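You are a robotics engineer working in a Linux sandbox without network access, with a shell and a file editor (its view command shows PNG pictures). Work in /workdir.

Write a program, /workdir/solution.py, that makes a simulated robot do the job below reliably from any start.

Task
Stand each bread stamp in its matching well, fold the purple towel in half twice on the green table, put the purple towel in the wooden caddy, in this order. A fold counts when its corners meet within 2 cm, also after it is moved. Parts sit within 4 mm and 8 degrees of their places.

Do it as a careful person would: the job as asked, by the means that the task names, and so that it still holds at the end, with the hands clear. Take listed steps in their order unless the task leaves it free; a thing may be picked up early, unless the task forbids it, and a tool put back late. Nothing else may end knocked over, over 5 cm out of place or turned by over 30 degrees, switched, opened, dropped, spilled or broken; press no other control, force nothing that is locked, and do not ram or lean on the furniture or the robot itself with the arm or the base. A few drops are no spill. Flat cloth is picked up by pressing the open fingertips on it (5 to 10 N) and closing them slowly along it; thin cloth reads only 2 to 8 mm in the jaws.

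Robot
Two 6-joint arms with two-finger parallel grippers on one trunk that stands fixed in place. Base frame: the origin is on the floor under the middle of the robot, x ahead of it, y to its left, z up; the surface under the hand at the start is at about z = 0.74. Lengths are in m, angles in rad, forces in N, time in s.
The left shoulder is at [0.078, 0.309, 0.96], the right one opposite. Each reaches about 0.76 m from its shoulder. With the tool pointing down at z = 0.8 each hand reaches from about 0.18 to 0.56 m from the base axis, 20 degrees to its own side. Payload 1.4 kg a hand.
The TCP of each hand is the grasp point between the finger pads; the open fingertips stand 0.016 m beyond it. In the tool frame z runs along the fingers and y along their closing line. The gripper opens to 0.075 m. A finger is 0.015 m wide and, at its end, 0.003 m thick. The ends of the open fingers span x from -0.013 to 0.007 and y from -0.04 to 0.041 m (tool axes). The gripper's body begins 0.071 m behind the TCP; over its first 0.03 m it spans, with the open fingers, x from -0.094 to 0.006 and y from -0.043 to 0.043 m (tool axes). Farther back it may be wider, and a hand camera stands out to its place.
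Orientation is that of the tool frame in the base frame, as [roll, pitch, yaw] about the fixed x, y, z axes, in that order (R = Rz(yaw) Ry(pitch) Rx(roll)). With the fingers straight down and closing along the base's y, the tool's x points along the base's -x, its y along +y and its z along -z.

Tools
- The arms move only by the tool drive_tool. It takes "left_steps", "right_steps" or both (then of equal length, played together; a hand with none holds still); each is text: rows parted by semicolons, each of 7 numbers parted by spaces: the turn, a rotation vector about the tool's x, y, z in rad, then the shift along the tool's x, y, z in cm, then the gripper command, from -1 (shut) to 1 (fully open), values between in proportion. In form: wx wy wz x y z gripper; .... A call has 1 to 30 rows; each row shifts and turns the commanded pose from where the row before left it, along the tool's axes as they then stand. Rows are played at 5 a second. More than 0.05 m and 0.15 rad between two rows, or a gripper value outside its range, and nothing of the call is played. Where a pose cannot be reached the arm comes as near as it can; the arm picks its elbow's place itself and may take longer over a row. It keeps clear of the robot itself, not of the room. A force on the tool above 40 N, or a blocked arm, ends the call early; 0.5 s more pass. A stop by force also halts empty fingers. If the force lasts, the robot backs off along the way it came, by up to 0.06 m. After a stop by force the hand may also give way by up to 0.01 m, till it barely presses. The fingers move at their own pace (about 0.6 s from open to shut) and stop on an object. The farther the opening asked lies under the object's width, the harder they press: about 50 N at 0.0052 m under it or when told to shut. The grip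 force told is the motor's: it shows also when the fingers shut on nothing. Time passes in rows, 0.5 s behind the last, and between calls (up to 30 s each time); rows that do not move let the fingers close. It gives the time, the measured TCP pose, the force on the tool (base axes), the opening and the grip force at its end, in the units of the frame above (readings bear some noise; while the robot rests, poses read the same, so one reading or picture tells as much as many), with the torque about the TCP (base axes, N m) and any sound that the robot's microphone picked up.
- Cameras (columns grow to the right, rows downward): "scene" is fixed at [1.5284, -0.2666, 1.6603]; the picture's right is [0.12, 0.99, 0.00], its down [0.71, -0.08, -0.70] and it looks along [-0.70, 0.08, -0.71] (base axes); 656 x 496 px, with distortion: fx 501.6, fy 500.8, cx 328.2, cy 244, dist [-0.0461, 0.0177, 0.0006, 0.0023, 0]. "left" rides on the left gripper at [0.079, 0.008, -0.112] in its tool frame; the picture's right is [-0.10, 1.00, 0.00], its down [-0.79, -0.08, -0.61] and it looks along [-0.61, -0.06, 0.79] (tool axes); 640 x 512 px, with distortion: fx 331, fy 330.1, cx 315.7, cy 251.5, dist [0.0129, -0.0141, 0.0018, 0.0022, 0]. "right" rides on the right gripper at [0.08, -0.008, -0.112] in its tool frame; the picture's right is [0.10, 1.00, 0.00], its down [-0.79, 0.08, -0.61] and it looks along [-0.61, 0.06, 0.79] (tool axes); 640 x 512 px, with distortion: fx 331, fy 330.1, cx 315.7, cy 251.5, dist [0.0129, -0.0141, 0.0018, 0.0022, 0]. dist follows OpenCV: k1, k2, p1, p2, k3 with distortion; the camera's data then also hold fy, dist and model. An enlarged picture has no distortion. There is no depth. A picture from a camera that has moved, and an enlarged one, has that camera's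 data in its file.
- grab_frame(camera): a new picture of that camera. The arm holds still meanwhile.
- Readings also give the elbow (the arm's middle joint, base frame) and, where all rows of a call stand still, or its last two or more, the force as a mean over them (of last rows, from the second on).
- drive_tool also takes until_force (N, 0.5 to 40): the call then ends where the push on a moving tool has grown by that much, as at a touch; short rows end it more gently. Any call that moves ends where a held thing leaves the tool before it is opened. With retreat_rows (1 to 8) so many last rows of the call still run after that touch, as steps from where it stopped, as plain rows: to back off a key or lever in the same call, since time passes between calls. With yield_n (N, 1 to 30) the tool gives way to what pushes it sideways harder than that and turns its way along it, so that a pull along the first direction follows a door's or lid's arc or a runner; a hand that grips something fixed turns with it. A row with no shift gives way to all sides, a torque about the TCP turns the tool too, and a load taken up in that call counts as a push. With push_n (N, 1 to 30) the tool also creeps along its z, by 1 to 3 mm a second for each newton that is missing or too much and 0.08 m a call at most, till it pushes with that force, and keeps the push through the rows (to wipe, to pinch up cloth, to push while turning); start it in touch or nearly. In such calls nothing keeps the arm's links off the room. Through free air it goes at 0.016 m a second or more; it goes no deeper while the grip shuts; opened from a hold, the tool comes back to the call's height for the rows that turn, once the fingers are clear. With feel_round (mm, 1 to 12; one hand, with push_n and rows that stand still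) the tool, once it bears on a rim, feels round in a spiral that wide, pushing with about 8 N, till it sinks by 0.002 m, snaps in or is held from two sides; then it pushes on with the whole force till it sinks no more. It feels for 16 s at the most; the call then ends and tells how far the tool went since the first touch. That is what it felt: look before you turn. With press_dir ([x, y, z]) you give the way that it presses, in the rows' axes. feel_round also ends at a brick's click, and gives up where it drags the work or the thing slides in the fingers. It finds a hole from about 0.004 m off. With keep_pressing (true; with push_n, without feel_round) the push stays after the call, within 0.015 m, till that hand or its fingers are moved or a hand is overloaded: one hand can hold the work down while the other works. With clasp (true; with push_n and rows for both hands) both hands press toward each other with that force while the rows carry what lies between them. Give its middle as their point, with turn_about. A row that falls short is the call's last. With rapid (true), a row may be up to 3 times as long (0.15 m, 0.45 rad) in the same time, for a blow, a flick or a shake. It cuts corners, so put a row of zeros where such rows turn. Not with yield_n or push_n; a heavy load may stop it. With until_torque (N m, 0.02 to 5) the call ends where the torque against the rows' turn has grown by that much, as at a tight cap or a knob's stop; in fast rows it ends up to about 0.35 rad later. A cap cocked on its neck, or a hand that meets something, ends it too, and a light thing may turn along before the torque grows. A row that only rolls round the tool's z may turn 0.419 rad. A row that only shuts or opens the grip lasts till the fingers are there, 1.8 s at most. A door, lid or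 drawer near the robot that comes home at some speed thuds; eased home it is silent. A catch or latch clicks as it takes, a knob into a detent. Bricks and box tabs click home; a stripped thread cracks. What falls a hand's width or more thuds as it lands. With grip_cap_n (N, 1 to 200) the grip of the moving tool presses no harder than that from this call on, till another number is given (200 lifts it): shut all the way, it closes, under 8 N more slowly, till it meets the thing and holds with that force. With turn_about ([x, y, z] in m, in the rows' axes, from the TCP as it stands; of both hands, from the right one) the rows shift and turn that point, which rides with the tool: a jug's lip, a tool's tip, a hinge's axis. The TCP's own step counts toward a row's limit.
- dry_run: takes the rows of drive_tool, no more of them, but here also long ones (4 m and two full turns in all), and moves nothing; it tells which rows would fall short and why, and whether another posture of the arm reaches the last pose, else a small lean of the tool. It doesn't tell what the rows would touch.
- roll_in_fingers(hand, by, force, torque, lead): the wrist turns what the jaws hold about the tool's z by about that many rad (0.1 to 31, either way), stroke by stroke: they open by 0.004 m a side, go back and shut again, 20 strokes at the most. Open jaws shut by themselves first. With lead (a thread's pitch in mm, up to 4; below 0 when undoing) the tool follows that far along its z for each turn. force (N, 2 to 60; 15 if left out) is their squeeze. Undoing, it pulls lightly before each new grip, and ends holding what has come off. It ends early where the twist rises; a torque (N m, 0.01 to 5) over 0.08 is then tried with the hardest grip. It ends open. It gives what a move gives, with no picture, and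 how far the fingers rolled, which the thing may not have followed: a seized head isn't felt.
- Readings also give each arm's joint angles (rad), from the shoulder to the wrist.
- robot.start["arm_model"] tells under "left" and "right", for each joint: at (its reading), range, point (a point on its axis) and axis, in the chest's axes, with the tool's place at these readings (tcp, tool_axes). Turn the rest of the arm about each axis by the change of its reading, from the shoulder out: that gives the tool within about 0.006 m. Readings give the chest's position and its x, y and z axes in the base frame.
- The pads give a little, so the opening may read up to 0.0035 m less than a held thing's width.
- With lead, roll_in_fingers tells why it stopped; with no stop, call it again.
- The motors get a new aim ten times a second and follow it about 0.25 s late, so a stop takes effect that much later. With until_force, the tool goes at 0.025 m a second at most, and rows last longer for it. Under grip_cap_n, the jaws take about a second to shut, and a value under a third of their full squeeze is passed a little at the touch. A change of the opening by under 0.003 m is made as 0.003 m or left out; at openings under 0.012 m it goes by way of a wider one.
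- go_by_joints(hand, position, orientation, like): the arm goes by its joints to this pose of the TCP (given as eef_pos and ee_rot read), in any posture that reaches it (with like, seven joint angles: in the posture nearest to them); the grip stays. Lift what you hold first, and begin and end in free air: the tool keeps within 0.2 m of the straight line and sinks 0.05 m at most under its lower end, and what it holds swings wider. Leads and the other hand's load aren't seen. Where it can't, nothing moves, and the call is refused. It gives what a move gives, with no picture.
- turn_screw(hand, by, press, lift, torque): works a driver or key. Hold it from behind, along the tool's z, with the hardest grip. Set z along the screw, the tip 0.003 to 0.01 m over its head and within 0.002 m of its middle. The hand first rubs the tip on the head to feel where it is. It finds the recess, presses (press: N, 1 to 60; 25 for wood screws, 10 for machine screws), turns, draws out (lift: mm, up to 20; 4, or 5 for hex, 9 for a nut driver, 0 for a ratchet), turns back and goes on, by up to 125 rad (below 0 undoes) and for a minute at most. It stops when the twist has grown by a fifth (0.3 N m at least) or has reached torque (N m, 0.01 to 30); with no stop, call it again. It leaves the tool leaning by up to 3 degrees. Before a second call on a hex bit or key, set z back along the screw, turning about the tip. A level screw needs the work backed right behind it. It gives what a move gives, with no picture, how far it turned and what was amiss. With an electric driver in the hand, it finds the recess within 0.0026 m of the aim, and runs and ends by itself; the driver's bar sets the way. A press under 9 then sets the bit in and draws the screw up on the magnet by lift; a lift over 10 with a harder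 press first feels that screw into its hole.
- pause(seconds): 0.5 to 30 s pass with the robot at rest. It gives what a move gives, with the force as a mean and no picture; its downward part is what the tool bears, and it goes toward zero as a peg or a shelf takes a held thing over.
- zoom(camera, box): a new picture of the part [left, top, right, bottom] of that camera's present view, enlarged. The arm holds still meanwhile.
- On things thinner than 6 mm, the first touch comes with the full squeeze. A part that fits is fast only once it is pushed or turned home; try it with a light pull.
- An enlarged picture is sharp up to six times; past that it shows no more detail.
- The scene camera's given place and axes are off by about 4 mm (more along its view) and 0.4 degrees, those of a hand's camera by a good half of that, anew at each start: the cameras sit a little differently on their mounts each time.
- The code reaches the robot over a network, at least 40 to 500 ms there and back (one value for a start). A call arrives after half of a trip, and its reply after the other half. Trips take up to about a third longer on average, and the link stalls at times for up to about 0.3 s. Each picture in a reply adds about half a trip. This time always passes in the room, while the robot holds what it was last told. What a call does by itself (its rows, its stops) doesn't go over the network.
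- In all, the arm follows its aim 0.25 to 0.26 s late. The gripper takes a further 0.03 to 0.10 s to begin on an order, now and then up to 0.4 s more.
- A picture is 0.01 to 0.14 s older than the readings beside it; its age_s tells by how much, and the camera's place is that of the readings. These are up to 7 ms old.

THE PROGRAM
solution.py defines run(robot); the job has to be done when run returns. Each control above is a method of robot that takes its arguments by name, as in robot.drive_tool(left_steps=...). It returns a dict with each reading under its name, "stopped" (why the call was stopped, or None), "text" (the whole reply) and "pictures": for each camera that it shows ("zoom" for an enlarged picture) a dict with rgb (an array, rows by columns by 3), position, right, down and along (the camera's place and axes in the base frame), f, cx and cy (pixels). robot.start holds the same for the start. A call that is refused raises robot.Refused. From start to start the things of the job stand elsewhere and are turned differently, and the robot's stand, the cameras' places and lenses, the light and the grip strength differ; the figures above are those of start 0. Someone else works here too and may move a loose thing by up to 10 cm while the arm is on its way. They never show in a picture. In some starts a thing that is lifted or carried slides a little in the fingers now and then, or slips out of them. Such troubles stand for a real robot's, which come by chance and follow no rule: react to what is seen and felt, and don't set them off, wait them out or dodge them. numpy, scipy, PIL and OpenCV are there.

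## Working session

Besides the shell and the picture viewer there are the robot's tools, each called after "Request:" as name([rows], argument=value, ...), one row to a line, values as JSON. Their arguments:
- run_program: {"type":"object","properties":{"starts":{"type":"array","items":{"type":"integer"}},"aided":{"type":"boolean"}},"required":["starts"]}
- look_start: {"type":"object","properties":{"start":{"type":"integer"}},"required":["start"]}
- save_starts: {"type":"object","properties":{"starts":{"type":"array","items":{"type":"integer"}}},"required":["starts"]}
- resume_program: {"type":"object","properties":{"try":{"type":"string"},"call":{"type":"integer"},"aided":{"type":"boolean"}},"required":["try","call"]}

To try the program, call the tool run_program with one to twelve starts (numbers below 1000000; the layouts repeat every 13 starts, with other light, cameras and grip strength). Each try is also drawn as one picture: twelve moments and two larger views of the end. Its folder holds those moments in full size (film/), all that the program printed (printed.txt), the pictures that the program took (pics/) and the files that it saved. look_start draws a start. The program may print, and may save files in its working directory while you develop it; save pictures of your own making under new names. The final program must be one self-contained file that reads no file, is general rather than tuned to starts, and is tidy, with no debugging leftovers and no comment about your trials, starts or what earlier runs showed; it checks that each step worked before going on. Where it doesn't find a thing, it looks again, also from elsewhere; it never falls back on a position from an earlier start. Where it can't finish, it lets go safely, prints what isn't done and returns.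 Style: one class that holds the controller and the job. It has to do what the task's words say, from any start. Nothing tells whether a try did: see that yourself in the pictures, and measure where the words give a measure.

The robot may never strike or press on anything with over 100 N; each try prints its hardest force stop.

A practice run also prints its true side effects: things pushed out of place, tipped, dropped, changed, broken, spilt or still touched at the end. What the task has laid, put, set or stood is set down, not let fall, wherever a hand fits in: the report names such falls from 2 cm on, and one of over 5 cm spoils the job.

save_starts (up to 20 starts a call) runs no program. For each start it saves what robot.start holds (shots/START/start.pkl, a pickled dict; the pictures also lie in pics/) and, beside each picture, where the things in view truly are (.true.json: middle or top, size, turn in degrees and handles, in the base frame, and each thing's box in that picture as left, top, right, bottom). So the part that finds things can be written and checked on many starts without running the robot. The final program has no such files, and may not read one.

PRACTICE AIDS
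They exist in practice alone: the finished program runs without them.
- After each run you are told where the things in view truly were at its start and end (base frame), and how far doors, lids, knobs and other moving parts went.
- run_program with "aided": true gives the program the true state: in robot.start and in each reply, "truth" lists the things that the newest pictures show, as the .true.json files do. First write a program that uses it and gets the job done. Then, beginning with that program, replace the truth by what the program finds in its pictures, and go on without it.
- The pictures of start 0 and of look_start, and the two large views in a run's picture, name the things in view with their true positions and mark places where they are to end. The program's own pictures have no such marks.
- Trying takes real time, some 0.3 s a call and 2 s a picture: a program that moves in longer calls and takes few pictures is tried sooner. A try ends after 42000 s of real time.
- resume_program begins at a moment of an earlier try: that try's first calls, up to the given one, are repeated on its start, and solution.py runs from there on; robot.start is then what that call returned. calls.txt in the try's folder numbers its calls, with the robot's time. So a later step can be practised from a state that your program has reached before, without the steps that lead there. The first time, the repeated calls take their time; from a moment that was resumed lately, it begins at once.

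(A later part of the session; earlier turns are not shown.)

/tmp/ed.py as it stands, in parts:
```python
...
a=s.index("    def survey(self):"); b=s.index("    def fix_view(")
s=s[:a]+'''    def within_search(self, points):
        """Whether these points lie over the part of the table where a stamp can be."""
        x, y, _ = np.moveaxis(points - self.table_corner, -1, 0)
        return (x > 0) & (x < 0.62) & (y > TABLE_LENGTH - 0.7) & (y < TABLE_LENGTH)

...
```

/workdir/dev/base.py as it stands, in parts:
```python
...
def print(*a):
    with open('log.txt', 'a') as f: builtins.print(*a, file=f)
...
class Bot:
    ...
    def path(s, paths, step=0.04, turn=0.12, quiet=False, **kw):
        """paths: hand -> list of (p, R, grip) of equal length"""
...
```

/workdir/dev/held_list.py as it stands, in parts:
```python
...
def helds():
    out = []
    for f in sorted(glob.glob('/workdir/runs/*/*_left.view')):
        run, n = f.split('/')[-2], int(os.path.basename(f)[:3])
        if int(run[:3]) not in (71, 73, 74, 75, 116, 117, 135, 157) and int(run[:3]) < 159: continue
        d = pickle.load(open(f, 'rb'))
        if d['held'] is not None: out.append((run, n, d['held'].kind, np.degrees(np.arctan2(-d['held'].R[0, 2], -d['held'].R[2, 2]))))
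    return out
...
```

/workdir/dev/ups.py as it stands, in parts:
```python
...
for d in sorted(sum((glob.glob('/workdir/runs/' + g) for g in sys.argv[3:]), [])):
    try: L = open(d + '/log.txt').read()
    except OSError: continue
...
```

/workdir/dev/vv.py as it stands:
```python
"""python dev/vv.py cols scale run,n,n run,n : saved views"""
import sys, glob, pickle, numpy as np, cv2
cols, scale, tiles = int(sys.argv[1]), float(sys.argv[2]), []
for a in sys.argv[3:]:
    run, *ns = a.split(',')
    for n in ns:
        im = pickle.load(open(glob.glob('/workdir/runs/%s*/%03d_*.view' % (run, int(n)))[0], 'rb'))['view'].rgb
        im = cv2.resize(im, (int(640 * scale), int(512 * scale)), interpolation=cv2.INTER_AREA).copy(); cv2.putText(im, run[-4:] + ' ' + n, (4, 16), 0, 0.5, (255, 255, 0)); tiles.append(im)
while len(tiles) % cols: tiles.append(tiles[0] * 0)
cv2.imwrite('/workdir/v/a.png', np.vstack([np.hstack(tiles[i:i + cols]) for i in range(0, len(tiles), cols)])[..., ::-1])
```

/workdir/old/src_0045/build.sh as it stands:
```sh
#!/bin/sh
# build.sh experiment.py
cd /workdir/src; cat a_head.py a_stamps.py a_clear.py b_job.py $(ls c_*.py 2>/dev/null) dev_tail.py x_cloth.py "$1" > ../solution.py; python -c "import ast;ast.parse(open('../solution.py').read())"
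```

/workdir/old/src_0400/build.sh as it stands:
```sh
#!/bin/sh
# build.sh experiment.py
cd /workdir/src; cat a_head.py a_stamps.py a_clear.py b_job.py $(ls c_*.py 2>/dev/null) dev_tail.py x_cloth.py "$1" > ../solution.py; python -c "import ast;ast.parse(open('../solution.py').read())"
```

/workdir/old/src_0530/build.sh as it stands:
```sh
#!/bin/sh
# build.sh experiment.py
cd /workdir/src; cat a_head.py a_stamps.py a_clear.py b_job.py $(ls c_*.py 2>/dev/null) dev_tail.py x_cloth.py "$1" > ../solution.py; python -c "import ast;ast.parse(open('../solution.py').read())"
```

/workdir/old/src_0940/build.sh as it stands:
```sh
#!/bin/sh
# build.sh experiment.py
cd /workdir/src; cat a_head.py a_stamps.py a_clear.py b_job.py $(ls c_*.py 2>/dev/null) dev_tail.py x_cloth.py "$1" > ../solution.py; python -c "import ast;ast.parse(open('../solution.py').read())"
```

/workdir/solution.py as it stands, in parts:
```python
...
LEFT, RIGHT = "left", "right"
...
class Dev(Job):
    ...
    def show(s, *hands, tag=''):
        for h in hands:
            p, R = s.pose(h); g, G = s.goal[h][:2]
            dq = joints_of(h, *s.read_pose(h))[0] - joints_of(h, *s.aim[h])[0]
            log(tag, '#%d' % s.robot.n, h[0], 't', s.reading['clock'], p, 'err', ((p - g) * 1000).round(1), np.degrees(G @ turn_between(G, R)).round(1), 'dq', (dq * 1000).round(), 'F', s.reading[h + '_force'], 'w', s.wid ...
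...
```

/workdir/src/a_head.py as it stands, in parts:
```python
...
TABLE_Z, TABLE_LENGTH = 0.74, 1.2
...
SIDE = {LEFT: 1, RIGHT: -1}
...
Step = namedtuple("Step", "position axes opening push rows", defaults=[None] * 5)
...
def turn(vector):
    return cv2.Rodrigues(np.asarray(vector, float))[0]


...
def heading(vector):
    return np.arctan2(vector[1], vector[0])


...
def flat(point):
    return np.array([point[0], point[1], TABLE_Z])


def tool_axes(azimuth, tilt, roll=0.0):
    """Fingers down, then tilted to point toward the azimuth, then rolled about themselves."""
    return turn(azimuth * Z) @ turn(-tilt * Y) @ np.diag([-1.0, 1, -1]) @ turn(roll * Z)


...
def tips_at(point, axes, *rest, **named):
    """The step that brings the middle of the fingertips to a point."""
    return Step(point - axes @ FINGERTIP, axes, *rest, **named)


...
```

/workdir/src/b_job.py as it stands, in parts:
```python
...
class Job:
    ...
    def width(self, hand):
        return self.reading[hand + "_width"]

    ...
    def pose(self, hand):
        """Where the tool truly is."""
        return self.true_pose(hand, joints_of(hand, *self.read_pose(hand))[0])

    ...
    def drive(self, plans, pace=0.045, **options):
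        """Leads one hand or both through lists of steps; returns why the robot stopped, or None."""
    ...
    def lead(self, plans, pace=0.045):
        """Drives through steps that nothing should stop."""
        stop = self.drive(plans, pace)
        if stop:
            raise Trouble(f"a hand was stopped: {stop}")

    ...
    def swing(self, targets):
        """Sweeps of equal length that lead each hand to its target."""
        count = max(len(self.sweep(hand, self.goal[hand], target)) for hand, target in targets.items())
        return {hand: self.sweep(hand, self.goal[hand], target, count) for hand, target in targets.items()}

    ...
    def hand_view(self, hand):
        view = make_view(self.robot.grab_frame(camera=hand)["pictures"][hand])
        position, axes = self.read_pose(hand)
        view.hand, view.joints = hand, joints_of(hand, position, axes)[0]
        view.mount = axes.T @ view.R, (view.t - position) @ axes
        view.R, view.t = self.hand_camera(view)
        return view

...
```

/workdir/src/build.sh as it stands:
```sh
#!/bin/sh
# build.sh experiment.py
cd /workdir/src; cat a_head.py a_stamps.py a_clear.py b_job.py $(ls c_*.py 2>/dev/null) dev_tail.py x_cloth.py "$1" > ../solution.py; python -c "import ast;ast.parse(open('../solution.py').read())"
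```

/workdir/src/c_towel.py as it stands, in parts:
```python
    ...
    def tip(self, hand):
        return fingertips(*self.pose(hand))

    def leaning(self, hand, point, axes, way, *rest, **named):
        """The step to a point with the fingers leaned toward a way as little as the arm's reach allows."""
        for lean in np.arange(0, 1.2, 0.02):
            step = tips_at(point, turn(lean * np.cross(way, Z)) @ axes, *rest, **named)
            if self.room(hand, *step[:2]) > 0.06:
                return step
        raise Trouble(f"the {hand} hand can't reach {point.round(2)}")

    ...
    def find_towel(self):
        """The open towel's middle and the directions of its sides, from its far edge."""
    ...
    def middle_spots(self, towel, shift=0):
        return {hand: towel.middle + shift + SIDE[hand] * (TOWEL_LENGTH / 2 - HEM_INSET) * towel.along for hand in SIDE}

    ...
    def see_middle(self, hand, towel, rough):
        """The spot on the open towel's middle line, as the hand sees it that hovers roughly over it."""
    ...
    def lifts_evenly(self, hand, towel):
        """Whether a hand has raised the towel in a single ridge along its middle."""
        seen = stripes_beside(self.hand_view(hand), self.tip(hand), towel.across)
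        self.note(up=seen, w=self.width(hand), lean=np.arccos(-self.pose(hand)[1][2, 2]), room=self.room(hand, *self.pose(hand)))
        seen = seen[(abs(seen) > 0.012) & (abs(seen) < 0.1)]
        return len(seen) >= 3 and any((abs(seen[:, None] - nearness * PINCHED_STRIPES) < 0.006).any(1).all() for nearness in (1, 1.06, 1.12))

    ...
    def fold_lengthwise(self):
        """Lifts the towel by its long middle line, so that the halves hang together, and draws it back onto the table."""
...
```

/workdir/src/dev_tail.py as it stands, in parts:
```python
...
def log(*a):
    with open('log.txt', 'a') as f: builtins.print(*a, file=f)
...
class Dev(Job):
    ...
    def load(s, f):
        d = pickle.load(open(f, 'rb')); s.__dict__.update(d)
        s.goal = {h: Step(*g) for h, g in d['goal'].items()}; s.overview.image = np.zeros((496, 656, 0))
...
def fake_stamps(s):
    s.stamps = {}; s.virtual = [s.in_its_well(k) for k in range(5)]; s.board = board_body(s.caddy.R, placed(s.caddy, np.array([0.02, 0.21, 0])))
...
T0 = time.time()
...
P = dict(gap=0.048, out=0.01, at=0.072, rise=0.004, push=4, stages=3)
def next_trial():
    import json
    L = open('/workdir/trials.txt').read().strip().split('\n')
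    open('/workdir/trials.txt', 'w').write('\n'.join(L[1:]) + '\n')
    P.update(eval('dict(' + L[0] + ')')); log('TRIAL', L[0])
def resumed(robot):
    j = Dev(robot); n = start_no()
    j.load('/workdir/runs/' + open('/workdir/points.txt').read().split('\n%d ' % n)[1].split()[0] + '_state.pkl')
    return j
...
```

View /workdir/v/a.png

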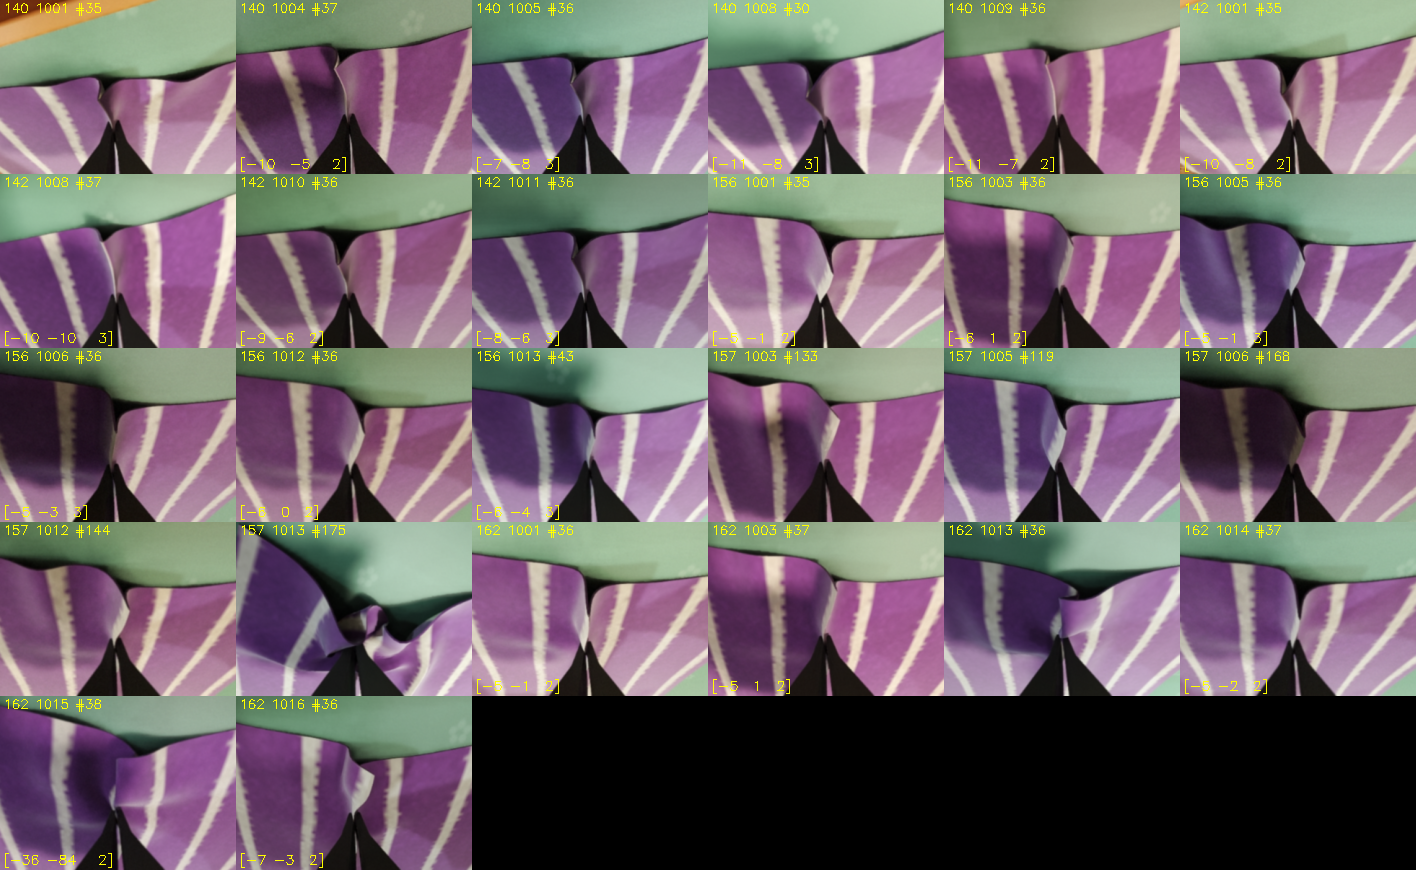

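```bash
cd /workdir; cat > src/e91.py <<'EOF'
def run(robot):
    global HEM_INSET
    j = resumed(robot); P.update(push=9, mid=0.017, rows=6, wide=0.04, yaw=0.2, pics=0, cap=40, tilt=0, fb=0, inset=0.055, fold=0, side=0); next_trial(); fake_stamps(j); self = j
    HEM_INSET = P['inset']
    towel = Job.find_towel(j); spots = j.middle_spots(towel); axes = {}
    def axes_for(h):
        way = turn(P['yaw'] * Z) @ -towel.along
        return j.leaning(h, spots[h] + 0.03 * Z - 0.004 * towel.along, tool_axes(heading(way), 0), way).axes
    j.lead(j.swing({h: tips_at(spots[h] + 0.03 * Z, axes_for(h), P['wide']) for h in SIDE}))
    for h in SIDE:
        spots[h] = j.see_middle(h, towel, spots[h]) + P['side'] * towel.across; axes[h] = axes_for(h) @ turn(-np.radians(P['tilt']) * X)
    hands = list(SIDE); aims, misses = dict(spots), dict.fromkeys(hands, 0)
    def at(hand, height, *rest, **named): return tips_at(aims[hand] + height * Z, axes[hand], *rest, **named)
    def rep(tag):
        log('RES', tag, *[f"| {h[0]} {((j.tip(h) - spots[h]) @ np.array([towel.across, towel.along, Z]).T * 1000).round(1)} tilt {np.degrees(j.pose(h)[1][2, 1]):.1f} F {np.round(j.reading[h + '_force'])} w {j.width(h)}" for h in hands])
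        if P['pics'] and tag == 'mid': [j.hand_view(h) for h in hands]
    for n in range(4):
        aims = {hand: aims[hand] - misses[hand] for hand in hands}
        self.lead({hand: [at(hand, 0.015, P['wide'], 0), at(hand, 0.006), at(hand, -0.001, P['wide'], 4, 2)] for hand in hands}); rep('touch')
        misses = {hand: flat(self.tip(hand)) - spots[hand] for hand in hands}
        tilts = {h: j.pose(h)[1][2, 1] - np.radians(P['tilt']) for h in hands}
        if max(abs(misses[hand] @ axes[hand][:, 1]) for hand in hands) < 0.0025 and (not P['fb'] or max(map(abs, tilts.values())) < 0.005): break
        if P['fb'] and n < 3: axes = {h: axes[h] @ turn(tilts[h] * X) for h in hands}
    aims = {h: flat(aims[h]) + (j.tip(h)[2] + 0.001 - TABLE_Z) * Z for h in hands}
    self.drive({hand: [Step(opening=max(0.017, self.width(hand)), push=P['push']), Step(rows=1)] for hand in hands}); rep('press')
    self.drive({hand: [at(hand, -0.001, P['mid'], rows=P['rows'])] for hand in hands}); rep('mid')
    self.drive({hand: [at(hand, -0.001, 0.0, P['push']), Step(rows=3)] for hand in hands}, grip_cap_n=P['cap']); rep('shut')
    j.drive({h: [at(h, 0.02, push=0, rows=2)] for h in SIDE})
    for h in SIDE: j.lifts_evenly(h, towel)
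    if P['fold']:
        j.towel_within_reach = lambda: towel; j.take_middle = lambda t: (spots, axes); j.fold_lengthwise()
    log('real', round(time.time() - T0))
EOF
sh src/build.sh e91.py; printf '\n1013 162_start1013/027\n1015 162_start1015/027\n1016 162_start1016/027\n1014 162_start1014/027\n' > points.txt; ls runs/162_start1013 runs/162_start1015 runs/162_start1016 runs/162_start1014| grep "02[5-9]_" | tr '\n' ' '; sed -n 26,30p runs/162_start1013/calls.txt | cut -c1-100; printf 'pics=1\npics=1\npics=1\n' > trials.txt
```

```text
025_state.pkl 026_state.pkl 027_state.pkl 028_scene.view 029_state.pkl 025_state.pkl 026_state.pkl 027_state.pkl 028_scene.view 029_state.pkl 025_state.pkl 026_state.pkl 027_state.pkl 028_scene.view 029_state.pkl 025_state.pkl 026_state.pkl 027_state.pkl 028_scene.view 029_state.pkl 26 47.4 s drive_tool
27 51.6 s drive_tool
28 51.6 s zoom
29 56.3 s drive_tool
30 56.3 s grab_frame
```

Request:
resume_program(try="162_start1013", call=27)

```text
start 1013: the program ran to its end; ended at 65 s after 13 calls; force stops 0; side effects: bc towel is still touched; picture: runs/163_start1013/film.png
truly, at the start (base frame, m): wooden caddy middle [0.47, 0.14, 0.755], turned 90.0 degrees; smallest bread stamp middle [0.495, 0.346, 0.796], turned 87.0 degrees; small bread stamp middle [0.657, 0.445, 0.755], turned -15.0 degrees; medium bread stamp middle [0.348, 0.49, 0.757], turned 4.0 degrees; large bread stamp middle [0.435, 0.384, 0.796], turned 110.0 degrees; largest bread stamp middle [0.57, 0.37, 0.796], turned 2.0 degrees; purple towel middle [0.466, -0.408, 0.737], its own corners [[0.58, -0.149, 0.741], [0.269, -0.211, 0.742], [0.357, -0.593, 0.663], [0.666, -0.597, 0.728]], 94% lying open; green table top [0.67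, 0.02, 0.74], turned 90.0 degrees; wooden caddy top [0.47, 0.104, 0.748], turned 90.0 degrees; stamp board middle [0.498, 0.346, 0.745], turned 87.0 degrees
truly, at the end (base frame, m): wooden caddy middle [0.47, 0.14, 0.755], turned 90.0 degrees; smallest bread stamp middle [0.495, 0.346, 0.796], turned 87.0 degrees; small bread stamp middle [0.657, 0.445, 0.755], turned -15.0 degrees; medium bread stamp middle [0.348, 0.49, 0.757], turned 4.0 degrees; large bread stamp middle [0.435, 0.384, 0.796], turned 110.0 degrees; largest bread stamp middle [0.57, 0.37, 0.796], turned 2.0 degrees; purple towel middle [0.467, -0.282, 0.744], its own corners [[0.553, -0.023, 0.741], [0.29, -0.079, 0.742], [0.38, -0.531, 0.741], [0.649, -0.475, 0.741]], 90% lying open; green table top [0.67, 0.02, 0.74], turned 90.0 degrees; wooden caddy top [0.47, 0.104, 0.748], turned 90.0 degrees
```

Request:
resume_program(try="162_start1015", call=27)

```text
start 1015: the program ran to its end; ended at 75 s after 14 calls; force stops 0; side effects: bc towel is still touched; picture: runs/164_start1015/film.png
truly, at the start (base frame, m): wooden caddy middle [0.47, 0.19, 0.755], turned 90.0 degrees; smallest bread stamp middle [0.485, 0.365, 0.796], turned 10.0 degrees; small bread stamp middle [0.645, 0.518, 0.755], turned 162.0 degrees; medium bread stamp middle [0.356, 0.4, 0.796], turned 90.0 degrees; large bread stamp middle [0.46, 0.422, 0.796], turned 12.0 degrees; largest bread stamp middle [0.56, 0.421, 0.796], turned -45.0 degrees; purple towel middle [0.445, -0.283, 0.741], its own corners [[0.595, -0.04, 0.741], [0.278, -0.057, 0.742], [0.301, -0.518, 0.741], [0.618, -0.5, 0.741]], 100% lying open; green table top [0.67, 0.07, 0.74], turned 90.0 degrees; wooden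 caddy top [0.47, 0.154, 0.748], turned 90.0 degrees; stamp board middle [0.49, 0.4, 0.745], turned 90.0 degrees
truly, at the end (base frame, m): wooden caddy middle [0.47, 0.19, 0.755], turned 90.0 degrees; smallest bread stamp middle [0.485, 0.365, 0.796], turned 10.0 degrees; small bread stamp middle [0.645, 0.518, 0.755], turned 162.0 degrees; medium bread stamp middle [0.356, 0.4, 0.796], turned 90.0 degrees; large bread stamp middle [0.46, 0.422, 0.796], turned 12.0 degrees; largest bread stamp middle [0.56, 0.421, 0.796], turned -45.0 degrees; purple towel middle [0.447, -0.217, 0.744], its own corners [[0.571, 0.023, 0.741], [0.302, 0.012, 0.742], [0.326, -0.449, 0.741], [0.598, -0.436, 0.741]], 90% lying open; green table top [0.67, 0.07, 0.74], turned 90.0 degrees; wooden caddy top [0.47, 0.154, 0.748], turned 90.0 degrees; stamp board middle [0.49, 0.4, 0.745], turned 90.0 degrees
```

Request:
resume_program(try="162_start1016", call=27)

```text
start 1016: the program ran to its end; ended at 75 s after 14 calls; force stops 0; side effects: bc towel is still touched; picture: runs/165_start1016/film.png
truly, at the start (base frame, m): wooden caddy middle [0.47, 0.19, 0.755], turned 90.0 degrees; smallest bread stamp middle [0.493, 0.373, 0.796], turned -91.0 degrees; small bread stamp middle [0.628, 0.4, 0.796], turned 91.0 degrees; medium bread stamp middle [0.335, 0.413, 0.796], turned -56.0 degrees; large bread stamp middle [0.475, 0.545, 0.759], turned 2.0 degrees; largest bread stamp middle [0.557, 0.398, 0.796], turned 91.0 degrees; purple towel middle [0.407, -0.353, 0.736], its own corners [[0.596, -0.142, 0.741], [0.281, -0.104, 0.742], [0.254, -0.528, 0.69], [0.536, -0.535, 0.675]], 93% lying open; green table top [0.67, 0.07, 0.74], turned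 90.0 degrees; wooden caddy top [0.47, 0.154, 0.748], turned 90.0 degrees; stamp board middle [0.493, 0.396, 0.745], turned 91.0 degrees
truly, at the end (base frame, m): wooden caddy middle [0.47, 0.19, 0.755], turned 90.0 degrees; smallest bread stamp middle [0.493, 0.373, 0.796], turned -91.0 degrees; small bread stamp middle [0.628, 0.4, 0.796], turned 91.0 degrees; medium bread stamp middle [0.335, 0.413, 0.796], turned -56.0 degrees; large bread stamp middle [0.475, 0.545, 0.759], turned 2.0 degrees; largest bread stamp middle [0.557, 0.398, 0.796], turned 91.0 degrees; purple towel middle [0.395, -0.227, 0.743], its own corners [[0.569, -0.021, 0.741], [0.304, 0.029, 0.742], [0.247, -0.425, 0.705], [0.492, -0.474, 0.741]], 88% lying open; green table top [0.67, 0.07, 0.74], turned 90.0 degrees; wooden caddy top [0.47, 0.154, 0.748], turned 90.0 degrees
```

```bash
cd /workdir; cat > dev/pv.py <<'EOF'
"""python dev/pv.py N [cols]: logs and hand views (all but the first two) of the last N runs"""
import sys, glob, os, re, pickle, numpy as np, cv2
rows = []
for d in sorted(glob.glob('/workdir/runs/*'), key=os.path.getmtime)[-int(sys.argv[1]):]:
    L = open(d + '/log.txt').read(); print('==', d[14:])
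    for l in L.split('\n'):
        if re.search('TRIAL|RES' if len(sys.argv) < 3 else 'TRIAL|RES ' + sys.argv[2], l) or re.search(' up |TOWEL seen|PRINT', l): print(re.sub(r'\[\[.*\]\]| lean.*', '', re.sub(' +', ' ', l)).replace('. ', ' ').replace('RES ', ''))
    tiles = []
    for f in sorted(glob.glob(d + '/*t.view'))[2:]:
        im = cv2.resize(pickle.load(open(f, 'rb'))['view'].rgb[20:330, 130:510], None, fx=0.62, fy=0.62, interpolation=cv2.INTER_AREA).copy()
        cv2.putText(im, d[14:17] + ' ' + re.search('TRIAL (.*)', L)[1], (3, 12), 0, 0.42, (255, 255, 0)); tiles.append(im)
    rows += tiles
cols = 6 if len(rows) % 4 or len(rows) == 12 and len(tiles) == 2 else 4
while len(rows) % cols: rows.append(rows[0] * 0)
cv2.imwrite('/workdir/v/a.png', np.vstack([np.hstack(rows[i:i + cols]) for i in range(0, len(rows), cols)])[..., ::-1])
EOF
python dev/pv.py 3
```

```text
== 163_start1013
TRIAL pics=1
touch | l [ 0.9 -0.3 8.3] tilt 0.2 F [ 4 -5 7.] w 0.0403 | r [-0.7 -0.3 -3.3] tilt -0.3 F [ 8 -4 3.] w 0.04
press | l [-0.4 0.3 6.8] tilt -0.1 F [ 2 -1 12.] w 0.0403 | r [-1.2 0 -4.8] tilt -0.5 F [-2 1 8.] w 0.04
mid | l [-1.8 -0.1 6.9] tilt -0.5 F [-2 -0 10.] w 0.0163 | r [-2.8 0.1 -5.5] tilt -0.7 F [-4 3 10.] w 0.0178
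shut | l [-1.5 -0.8 7.2] tilt -0.5 F [-1 1 8.] w 0.0019 | r [-2.4 1.3 -5.1] tilt -0.7 F [ 1 -0 8.] w 0.0019
 note #12 up [-0.1 0.0298 0.0718 0.124 ] w 0.0019
 note #13 up [-0.0847 -0.0352 0.0285 0.0763 0.1248] w 0.0019
== 164_start1015
TRIAL pics=1
touch | l [0.9 0.3 4.9] tilt 0.4 F [-4 4 6.] w 0.0403 | r [-3.2 0.6 -1.1] tilt -0.6 F [-0 -0 3.] w 0.0397
touch | l [-0.3 1 5.4] tilt 0.1 F [ 5 -3 5.] w 0.0403 | r [ 1.2 -1 -1.3] tilt -0.4 F [ 1 -0 6.] w 0.0397
press | l [-0.9 1.7 4.3] tilt 0.0 F [ 2 -2 13.] w 0.0403 | r [ 0.2 -1.8 -2.3] tilt -0.7 F [-1 1 8.] w 0.0397
mid | l [-2.6 1.8 4.2] tilt -0.4 F [-1 1 9.] w 0.0154 | r [-2.1 -1.1 -2.4] tilt -1.2 F [-2 1 8.] w 0.0154
shut | l [-2.7 1.8 4.1] tilt -0.2 F [0 2 9.] w 0.0022 | r [-1.5 -1 -2.2] tilt -0.9 F [-1 -1 8.] w 0.0019
 note #13 up [-0.0857 -0.0342 -0.0017 0.0275 0.0768 0.1268] w 0.0022
 note #14 up [-0.0862 -0.0367 0.022 0.071 0.12 ] w 0.0019
== 165_start1016
TRIAL pics=1
touch | l [1.5 2.7 5.6] tilt 0.2 F [ 5 -3 7.] w 0.0403 | r [-2.7 -0.5 -3.2] tilt -0.7 F [-0 0 6.] w 0.0399
touch | l [-1.7 0.1 5.1] tilt 0.1 F [-6 7 6.] w 0.0403 | r [ 1.2 -1.7 -2.8] tilt -0.5 F [-1 0 2.] w 0.0399
press | l [-2.5 -0.4 4.1] tilt -0.1 F [ 0 0 10.] w 0.0403 | r [ 0.8 -2.4 -3.3] tilt -0.7 F [ 0 -0 8.] w 0.0399
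mid | l [-3.8 -0.1 3.9] tilt -0.2 F [-5 6 9.] w 0.0155 | r [-1.8 -1 -3.6] tilt -1.3 F [-1 -1 8.] w 0.0172
shut | l [-3.2 0.4 4.3] tilt -0.2 F [-2 2 9.] w 0.002 | r [-1.7 -0.7 -3.7] tilt -1.1 F [-1 0 8.] w 0.002
 note #13 up [-0.0865 -0.0347 -0.0015 0.027 0.0773 0.127 ] w 0.002
 note #14 up [-0.0872 -0.0367 0.0215 0.0693 0.1178] w 0.002
```

View /workdir/v/a.png

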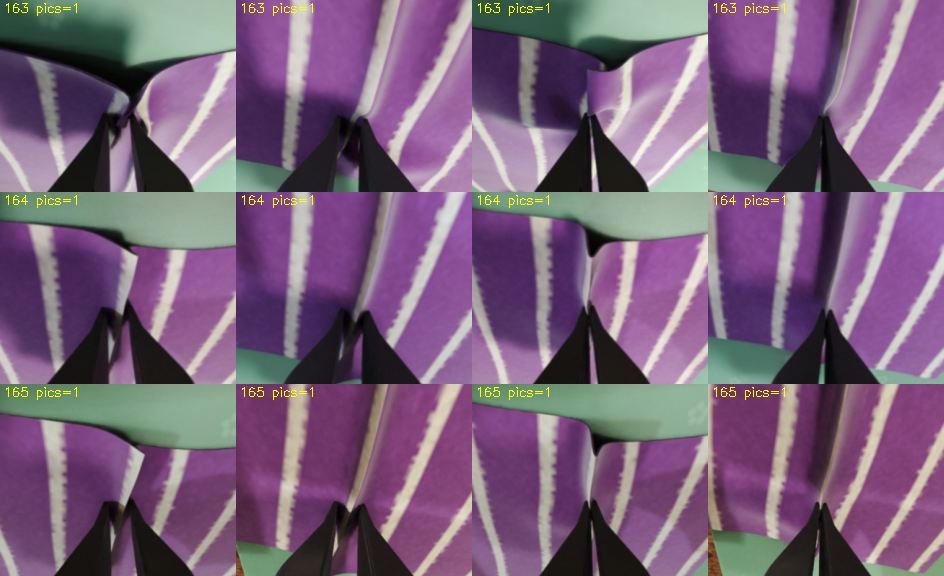

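```bash
cd /workdir; ls runs/163_start1013/*.view | xargs -n1 basename | tr '\n' ' '; cd dev; python vv.py 2 1 163_start1013,3,8 164_start1015,3,9
```

```text
001_scene.view 003_left.view 004_right.view 008_left.view 009_right.view 012_left.view 013_right.view 
```

View /workdir/v/a.png

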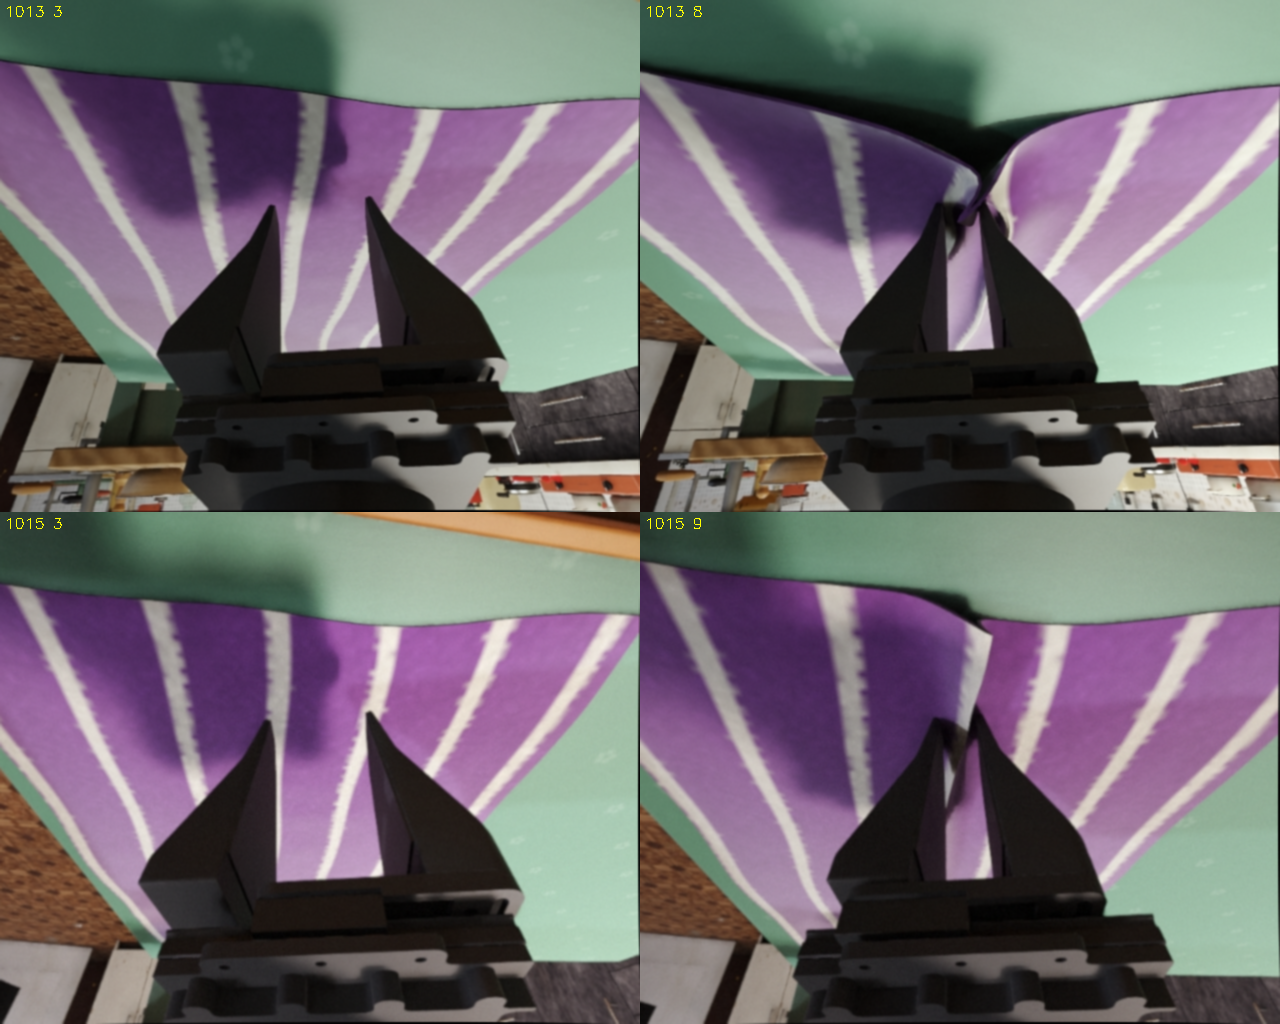

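```bash
cd /workdir; cat > /tmp/e.py <<'EOF'
s = open('/workdir/src/e91.py').read()
head, rest = s.split("    for h in SIDE:\n        spots[h] = j.see_middle")
body, tail = rest.split("    j.drive({h: [at(h, 0.02")
body = ("    for h in hands:\n        spots[h] = j.see_middle" + body).replace("hands = list(SIDE); ", "")
body += "    j.drive({h: [at(h, P['up'] if len(hands) == 1 else 0.02, push=0, rows=2)] for h in hands})\n"
body = "    for hands in ([list(SIDE)], [[RIGHT], [LEFT]], [[LEFT], [RIGHT]])[P['seq']]:\n" + ''.join('    ' + l + '\n' for l in body.rstrip('\n').split('\n'))
open('/workdir/src/e91.py', 'w').write(head.replace("side=0", "side=0, seq=0, up=0.02") + body + tail.split('\n', 1)[1])
EOF
python /tmp/e.py; sh src/build.sh e91.py; printf 'pics=1,inset=0.075\npics=1,seq=1\npics=1,wide=0.03\npics=1,push=6\n' > trials.txt; python -c "import ast;ast.parse(open('solution.py').read())"
```

```text
(no output)
```

Request:
resume_program(try="162_start1013", call=27)

```text
start 1013: the program ran to its end; ended at 65 s after 13 calls; force stops 0; side effects: bc towel is still touched; picture: runs/166_start1013/film.png
truly, at the start (base frame, m): wooden caddy middle [0.47, 0.14, 0.755], turned 90.0 degrees; smallest bread stamp middle [0.495, 0.346, 0.796], turned 87.0 degrees; small bread stamp middle [0.657, 0.445, 0.755], turned -15.0 degrees; medium bread stamp middle [0.348, 0.49, 0.757], turned 4.0 degrees; large bread stamp middle [0.435, 0.384, 0.796], turned 110.0 degrees; largest bread stamp middle [0.57, 0.37, 0.796], turned 2.0 degrees; purple towel middle [0.466, -0.408, 0.737], its own corners [[0.58, -0.149, 0.741], [0.269, -0.211, 0.742], [0.357, -0.593, 0.663], [0.666, -0.597, 0.728]], 94% lying open; green table top [0.67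, 0.02, 0.74], turned 90.0 degrees; wooden caddy top [0.47, 0.104, 0.748], turned 90.0 degrees; stamp board middle [0.498, 0.346, 0.745], turned 87.0 degrees
truly, at the end (base frame, m): wooden caddy middle [0.47, 0.14, 0.755], turned 90.0 degrees; smallest bread stamp middle [0.495, 0.346, 0.796], turned 87.0 degrees; small bread stamp middle [0.657, 0.445, 0.755], turned -15.0 degrees; medium bread stamp middle [0.348, 0.49, 0.757], turned 4.0 degrees; large bread stamp middle [0.435, 0.384, 0.796], turned 110.0 degrees; largest bread stamp middle [0.57, 0.37, 0.796], turned 2.0 degrees; purple towel middle [0.468, -0.282, 0.744], its own corners [[0.554, -0.028, 0.741], [0.298, -0.075, 0.742], [0.373, -0.525, 0.741], [0.648, -0.478, 0.741]], 88% lying open; green table top [0.67, 0.02, 0.74], turned 90.0 degrees; wooden caddy top [0.47, 0.104, 0.748], turned 90.0 degrees
```

Request:
resume_program(try="162_start1013", call=27)

```text
start 1013: the program ran to its end; ended at 74 s after 18 calls; force stops 0; side effects: bc towel is still touched; picture: runs/167_start1013/film.png
truly, at the start (base frame, m): wooden caddy middle [0.47, 0.14, 0.755], turned 90.0 degrees; smallest bread stamp middle [0.495, 0.346, 0.796], turned 87.0 degrees; small bread stamp middle [0.657, 0.445, 0.755], turned -15.0 degrees; medium bread stamp middle [0.348, 0.49, 0.757], turned 4.0 degrees; large bread stamp middle [0.435, 0.384, 0.796], turned 110.0 degrees; largest bread stamp middle [0.57, 0.37, 0.796], turned 2.0 degrees; purple towel middle [0.466, -0.408, 0.737], its own corners [[0.58, -0.149, 0.741], [0.269, -0.211, 0.742], [0.357, -0.593, 0.663], [0.666, -0.597, 0.728]], 94% lying open; green table top [0.67, 0.02, 0.74], turned 90.0 degrees;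 wooden caddy top [0.47, 0.104, 0.748], turned 90.0 degrees; stamp board middle [0.498, 0.346, 0.745], turned 87.0 degrees
truly, at the end (base frame, m): wooden caddy middle [0.47, 0.14, 0.755], turned 90.0 degrees; smallest bread stamp middle [0.495, 0.346, 0.796], turned 87.0 degrees; small bread stamp middle [0.657, 0.445, 0.755], turned -15.0 degrees; medium bread stamp middle [0.348, 0.49, 0.757], turned 4.0 degrees; large bread stamp middle [0.435, 0.384, 0.796], turned 110.0 degrees; largest bread stamp middle [0.57, 0.37, 0.796], turned 2.0 degrees; purple towel middle [0.463, -0.286, 0.744], its own corners [[0.535, -0.026, 0.741], [0.292, -0.083, 0.742], [0.381, -0.534, 0.741], [0.65, -0.473, 0.741]], 88% lying open; green table top [0.67, 0.02, 0.74], turned 90.0 degrees; wooden caddy top [0.47, 0.104, 0.748], turned 90.0 degrees
```

Request:
resume_program(try="162_start1013", call=27)

```text
start 1013: the program ran to its end; ended at 70 s after 13 calls; force stops 0; side effects: bc towel is still touched; picture: runs/168_start1013/film.png
truly, at the start (base frame, m): wooden caddy middle [0.47, 0.14, 0.755], turned 90.0 degrees; smallest bread stamp middle [0.495, 0.346, 0.796], turned 87.0 degrees; small bread stamp middle [0.657, 0.445, 0.755], turned -15.0 degrees; medium bread stamp middle [0.348, 0.49, 0.757], turned 4.0 degrees; large bread stamp middle [0.435, 0.384, 0.796], turned 110.0 degrees; largest bread stamp middle [0.57, 0.37, 0.796], turned 2.0 degrees; purple towel middle [0.466, -0.408, 0.737], its own corners [[0.58, -0.149, 0.741], [0.269, -0.211, 0.742], [0.357, -0.593, 0.663], [0.666, -0.597, 0.728]], 94% lying open; green table top [0.67, 0.02, 0.74], turned 90.0 degrees; wooden caddy top [0.47, 0.104, 0.748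], turned 90.0 degrees; stamp board middle [0.498, 0.346, 0.745], turned 87.0 degrees
truly, at the end (base frame, m): wooden caddy middle [0.47, 0.14, 0.755], turned 90.0 degrees; smallest bread stamp middle [0.495, 0.346, 0.796], turned 87.0 degrees; small bread stamp middle [0.657, 0.445, 0.755], turned -15.0 degrees; medium bread stamp middle [0.348, 0.49, 0.757], turned 4.0 degrees; large bread stamp middle [0.435, 0.384, 0.796], turned 110.0 degrees; largest bread stamp middle [0.57, 0.37, 0.796], turned 2.0 degrees; purple towel middle [0.466, -0.264, 0.742], its own corners [[0.543, -0.002, 0.741], [0.289, -0.059, 0.742], [0.363, -0.515, 0.741], [0.671, -0.446, 0.741]], 97% lying open; green table top [0.67, 0.02, 0.74], turned 90.0 degrees; wooden caddy top [0.47, 0.104, 0.748], turned 90.0 degrees
```

Request:
resume_program(try="162_start1013", call=27)

```text
start 1013: the program ran to its end; ended at 69 s after 13 calls; force stops 0; side effects: bc towel is still touched; picture: runs/169_start1013/film.png
truly, at the start (base frame, m): wooden caddy middle [0.47, 0.14, 0.755], turned 90.0 degrees; smallest bread stamp middle [0.495, 0.346, 0.796], turned 87.0 degrees; small bread stamp middle [0.657, 0.445, 0.755], turned -15.0 degrees; medium bread stamp middle [0.348, 0.49, 0.757], turned 4.0 degrees; large bread stamp middle [0.435, 0.384, 0.796], turned 110.0 degrees; largest bread stamp middle [0.57, 0.37, 0.796], turned 2.0 degrees; purple towel middle [0.466, -0.408, 0.737], its own corners [[0.58, -0.149, 0.741], [0.269, -0.211, 0.742], [0.357, -0.593, 0.663], [0.666, -0.597, 0.728]], 94% lying open; green table top [0.67, 0.02, 0.74], turned 90.0 degrees; wooden caddy top [0.47, 0.104, 0.748], turned 90.0 degrees; stamp board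 middle [0.498, 0.346, 0.745], turned 87.0 degrees
truly, at the end (base frame, m): wooden caddy middle [0.47, 0.14, 0.755], turned 90.0 degrees; smallest bread stamp middle [0.495, 0.346, 0.796], turned 87.0 degrees; small bread stamp middle [0.657, 0.445, 0.755], turned -15.0 degrees; medium bread stamp middle [0.348, 0.49, 0.757], turned 4.0 degrees; large bread stamp middle [0.435, 0.384, 0.796], turned 110.0 degrees; largest bread stamp middle [0.57, 0.37, 0.796], turned 2.0 degrees; purple towel middle [0.471, -0.278, 0.742], its own corners [[0.552, -0.017, 0.742], [0.291, -0.075, 0.742], [0.367, -0.526, 0.741], [0.674, -0.462, 0.741]], 95% lying open; green table top [0.67, 0.02, 0.74], turned 90.0 degrees; wooden caddy top [0.47, 0.104, 0.748], turned 90.0 degrees
```

```bash
cd /workdir; python dev/pv.py 4 mid
```

```text
== 166_start1013
TRIAL pics=1,inset=0.075
mid | l [-3.2 -0.7 7.2] tilt -0.5 F [-7 5 8.] w 0.0159 | r [-3.8 0.4 -5.4] tilt -1.1 F [-1 1 9.] w 0.017
 note #12 up [-0.0867 0.0433 0.076 0.126 ] w 0.0019
 note #13 up [-0.0842 -0.034 0.0273 0.0748 0.123 ] w 0.0019
== 167_start1013
TRIAL pics=1,seq=1
mid | r [-1.9 0.4 -5 ] tilt -0.5 F [ 3 -1 10.] w 0.017
mid | l [-1.5 1.7 7.6] tilt -0.4 F [ 4 -4 10.] w 0.017
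 note #17 up [-0.096 -0.0437 0.0153 0.0575 0.1093] w 0.0019
 note #18 up [-0.0845 -0.0347 0.0265 0.0748 0.1233] w 0.0019
== 168_start1013
TRIAL pics=1,wide=0.03
mid | l [-1.4 2 6.5] tilt -0.4 F [-5 4 9.] w 0.017 | r [-4.4 0.9 -5.3] tilt -1.0 F [-3 1 9.] w 0.017
 note #12 up [-0.0985 0.0303 0.077 0.126 ] w 0.0015
 note #13 up [-0.0962 -0.047 0.0043 0.0498 0.098 ] w 0.0
== 169_start1013
TRIAL pics=1,push=6
mid | l [-0.8 0.8 7.7] tilt -0.4 F [-2 2 5.] w 0.0152 | r [-4 1.2 -4.3] tilt -1.1 F [-1 0 5.] w 0.017
 note #12 up [-0.0885 0.0013 0.0313 0.083 ] w 0.0019
 note #13 up [-0.0907 -0.0417 0.007 0.053 0.1008] w 0.0
```

View /workdir/v/a.png

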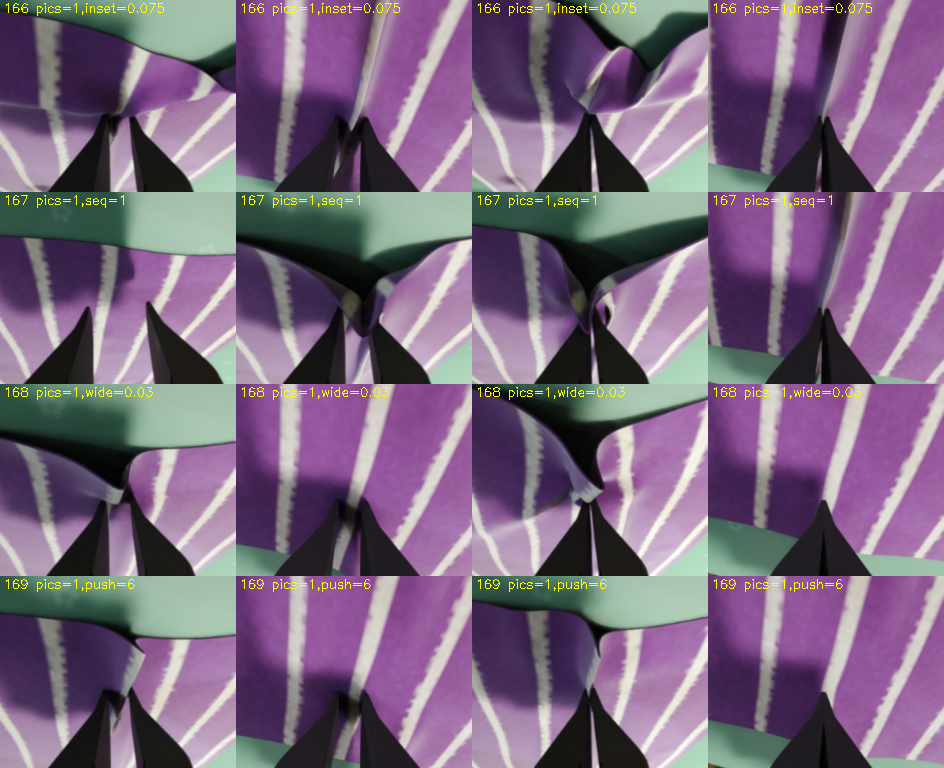

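```bash
cd /workdir; printf 'pics=1,push=6,tilt=-1.5\npics=1,push=6,tilt=-3\npics=1,push=6,tilt=-1.5\n' > trials.txt
```

```text
(no output)
```

Request:
resume_program(try="162_start1013", call=27)

```text
start 1013: the program ran to its end; ended at 67 s after 14 calls; force stops 0; side effects: bc towel is still touched; picture: runs/170_start1013/film.png
truly, at the start (base frame, m): wooden caddy middle [0.47, 0.14, 0.755], turned 90.0 degrees; smallest bread stamp middle [0.495, 0.346, 0.796], turned 87.0 degrees; small bread stamp middle [0.657, 0.445, 0.755], turned -15.0 degrees; medium bread stamp middle [0.348, 0.49, 0.757], turned 4.0 degrees; large bread stamp middle [0.435, 0.384, 0.796], turned 110.0 degrees; largest bread stamp middle [0.57, 0.37, 0.796], turned 2.0 degrees; purple towel middle [0.466, -0.408, 0.737], its own corners [[0.58, -0.149, 0.741], [0.269, -0.211, 0.742], [0.357, -0.593, 0.663], [0.666, -0.597, 0.728]], 94% lying open; green table top [0.67, 0.02, 0.74], turned 90.0 degrees; wooden caddy top [0.47, 0.104, 0.748], turned 90.0 degrees; stamp board middle [0.498, 0.346, 0.745], turned 87.0 degrees
truly, at the end (base frame, m): wooden caddy middle [0.47, 0.14, 0.755], turned 90.0 degrees; smallest bread stamp middle [0.495, 0.346, 0.796], turned 87.0 degrees; small bread stamp middle [0.657, 0.445, 0.755], turned -15.0 degrees; medium bread stamp middle [0.348, 0.49, 0.757], turned 4.0 degrees; large bread stamp middle [0.435, 0.384, 0.796], turned 110.0 degrees; largest bread stamp middle [0.57, 0.37, 0.796], turned 2.0 degrees; purple towel middle [0.464, -0.281, 0.745], its own corners [[0.545, -0.025, 0.741], [0.288, -0.075, 0.742], [0.378, -0.527, 0.741], [0.648, -0.473, 0.741]], 89% lying open; green table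 top [0.67, 0.02, 0.74], turned 90.0 degrees; wooden caddy top [0.47, 0.104, 0.748], turned 90.0 degrees
```

Request:
resume_program(try="162_start1013", call=27)

```text
start 1013: the program ran to its end; ended at 71 s after 14 calls; force stops 0; side effects: none; picture: runs/171_start1013/film.png
truly, at the start (base frame, m): wooden caddy middle [0.47, 0.14, 0.755], turned 90.0 degrees; smallest bread stamp middle [0.495, 0.346, 0.796], turned 87.0 degrees; small bread stamp middle [0.657, 0.445, 0.755], turned -15.0 degrees; medium bread stamp middle [0.348, 0.49, 0.757], turned 4.0 degrees; large bread stamp middle [0.435, 0.384, 0.796], turned 110.0 degrees; largest bread stamp middle [0.57, 0.37, 0.796], turned 2.0 degrees; purple towel middle [0.466, -0.408, 0.737], its own corners [[0.58, -0.149, 0.741], [0.269, -0.211, 0.742], [0.357, -0.593, 0.663], [0.666, -0.597, 0.728]], 94% lying open; green table top [0.67, 0.02, 0.74], turned 90.0 degrees; wooden caddy top [0.47, 0.104, 0.748], turned 90.0 degrees; stamp board middle [0.498, 0.346, 0.745], turned 87.0 degrees
truly, at the end (base frame, m): wooden caddy middle [0.47, 0.14, 0.755], turned 90.0 degrees; smallest bread stamp middle [0.495, 0.346, 0.796], turned 87.0 degrees; small bread stamp middle [0.657, 0.445, 0.755], turned -15.0 degrees; medium bread stamp middle [0.348, 0.49, 0.757], turned 4.0 degrees; large bread stamp middle [0.435, 0.384, 0.796], turned 110.0 degrees; largest bread stamp middle [0.57, 0.37, 0.796], turned 2.0 degrees; purple towel middle [0.457, -0.29, 0.741], its own corners [[0.566, -0.028, 0.741], [0.262, -0.089, 0.742], [0.351, -0.541, 0.741], [0.656, -0.479, 0.741]], 100% lying open; green table top [0.67, 0.02, 0.74], turned 90.0 degrees; wooden caddy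 top [0.47, 0.104, 0.748], turned 90.0 degrees
```

Request:
resume_program(try="162_start1016", call=27)

```text
start 1016: the program ran to its end; ended at 74 s after 14 calls; force stops 0; side effects: bc towel is still touched; picture: runs/172_start1016/film.png
truly, at the start (base frame, m): wooden caddy middle [0.47, 0.19, 0.755], turned 90.0 degrees; smallest bread stamp middle [0.493, 0.373, 0.796], turned -91.0 degrees; small bread stamp middle [0.628, 0.4, 0.796], turned 91.0 degrees; medium bread stamp middle [0.335, 0.413, 0.796], turned -56.0 degrees; large bread stamp middle [0.475, 0.545, 0.759], turned 2.0 degrees; largest bread stamp middle [0.557, 0.398, 0.796], turned 91.0 degrees; purple towel middle [0.407, -0.353, 0.736], its own corners [[0.596, -0.142, 0.741], [0.281, -0.104, 0.742], [0.254, -0.528, 0.69], [0.536, -0.535, 0.675]], 93% lying open; green table top [0.67, 0.07, 0.74], turned 90.0 degrees; wooden caddy top [0.47, 0.154, 0.748], turned 90.0 degrees; stamp board middle [0.493, 0.396, 0.745], turned 91.0 degrees
truly, at the end (base frame, m): wooden caddy middle [0.47, 0.19, 0.755], turned 90.0 degrees; smallest bread stamp middle [0.493, 0.373, 0.796], turned -91.0 degrees; small bread stamp middle [0.628, 0.4, 0.796], turned 91.0 degrees; medium bread stamp middle [0.335, 0.413, 0.796], turned -56.0 degrees; large bread stamp middle [0.475, 0.545, 0.759], turned 2.0 degrees; largest bread stamp middle [0.557, 0.398, 0.796], turned 91.0 degrees; purple towel middle [0.397, -0.226, 0.744], its own corners [[0.571, -0.021, 0.741], [0.309, 0.03, 0.742], [0.249, -0.422, 0.706], [0.491, -0.474, 0.741]], 87% lying open; green table top [0.67, 0.07, 0.74], turned 90.0 degrees; wooden caddy top [0.47, 0.154, 0.748], turned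 90.0 degrees
```

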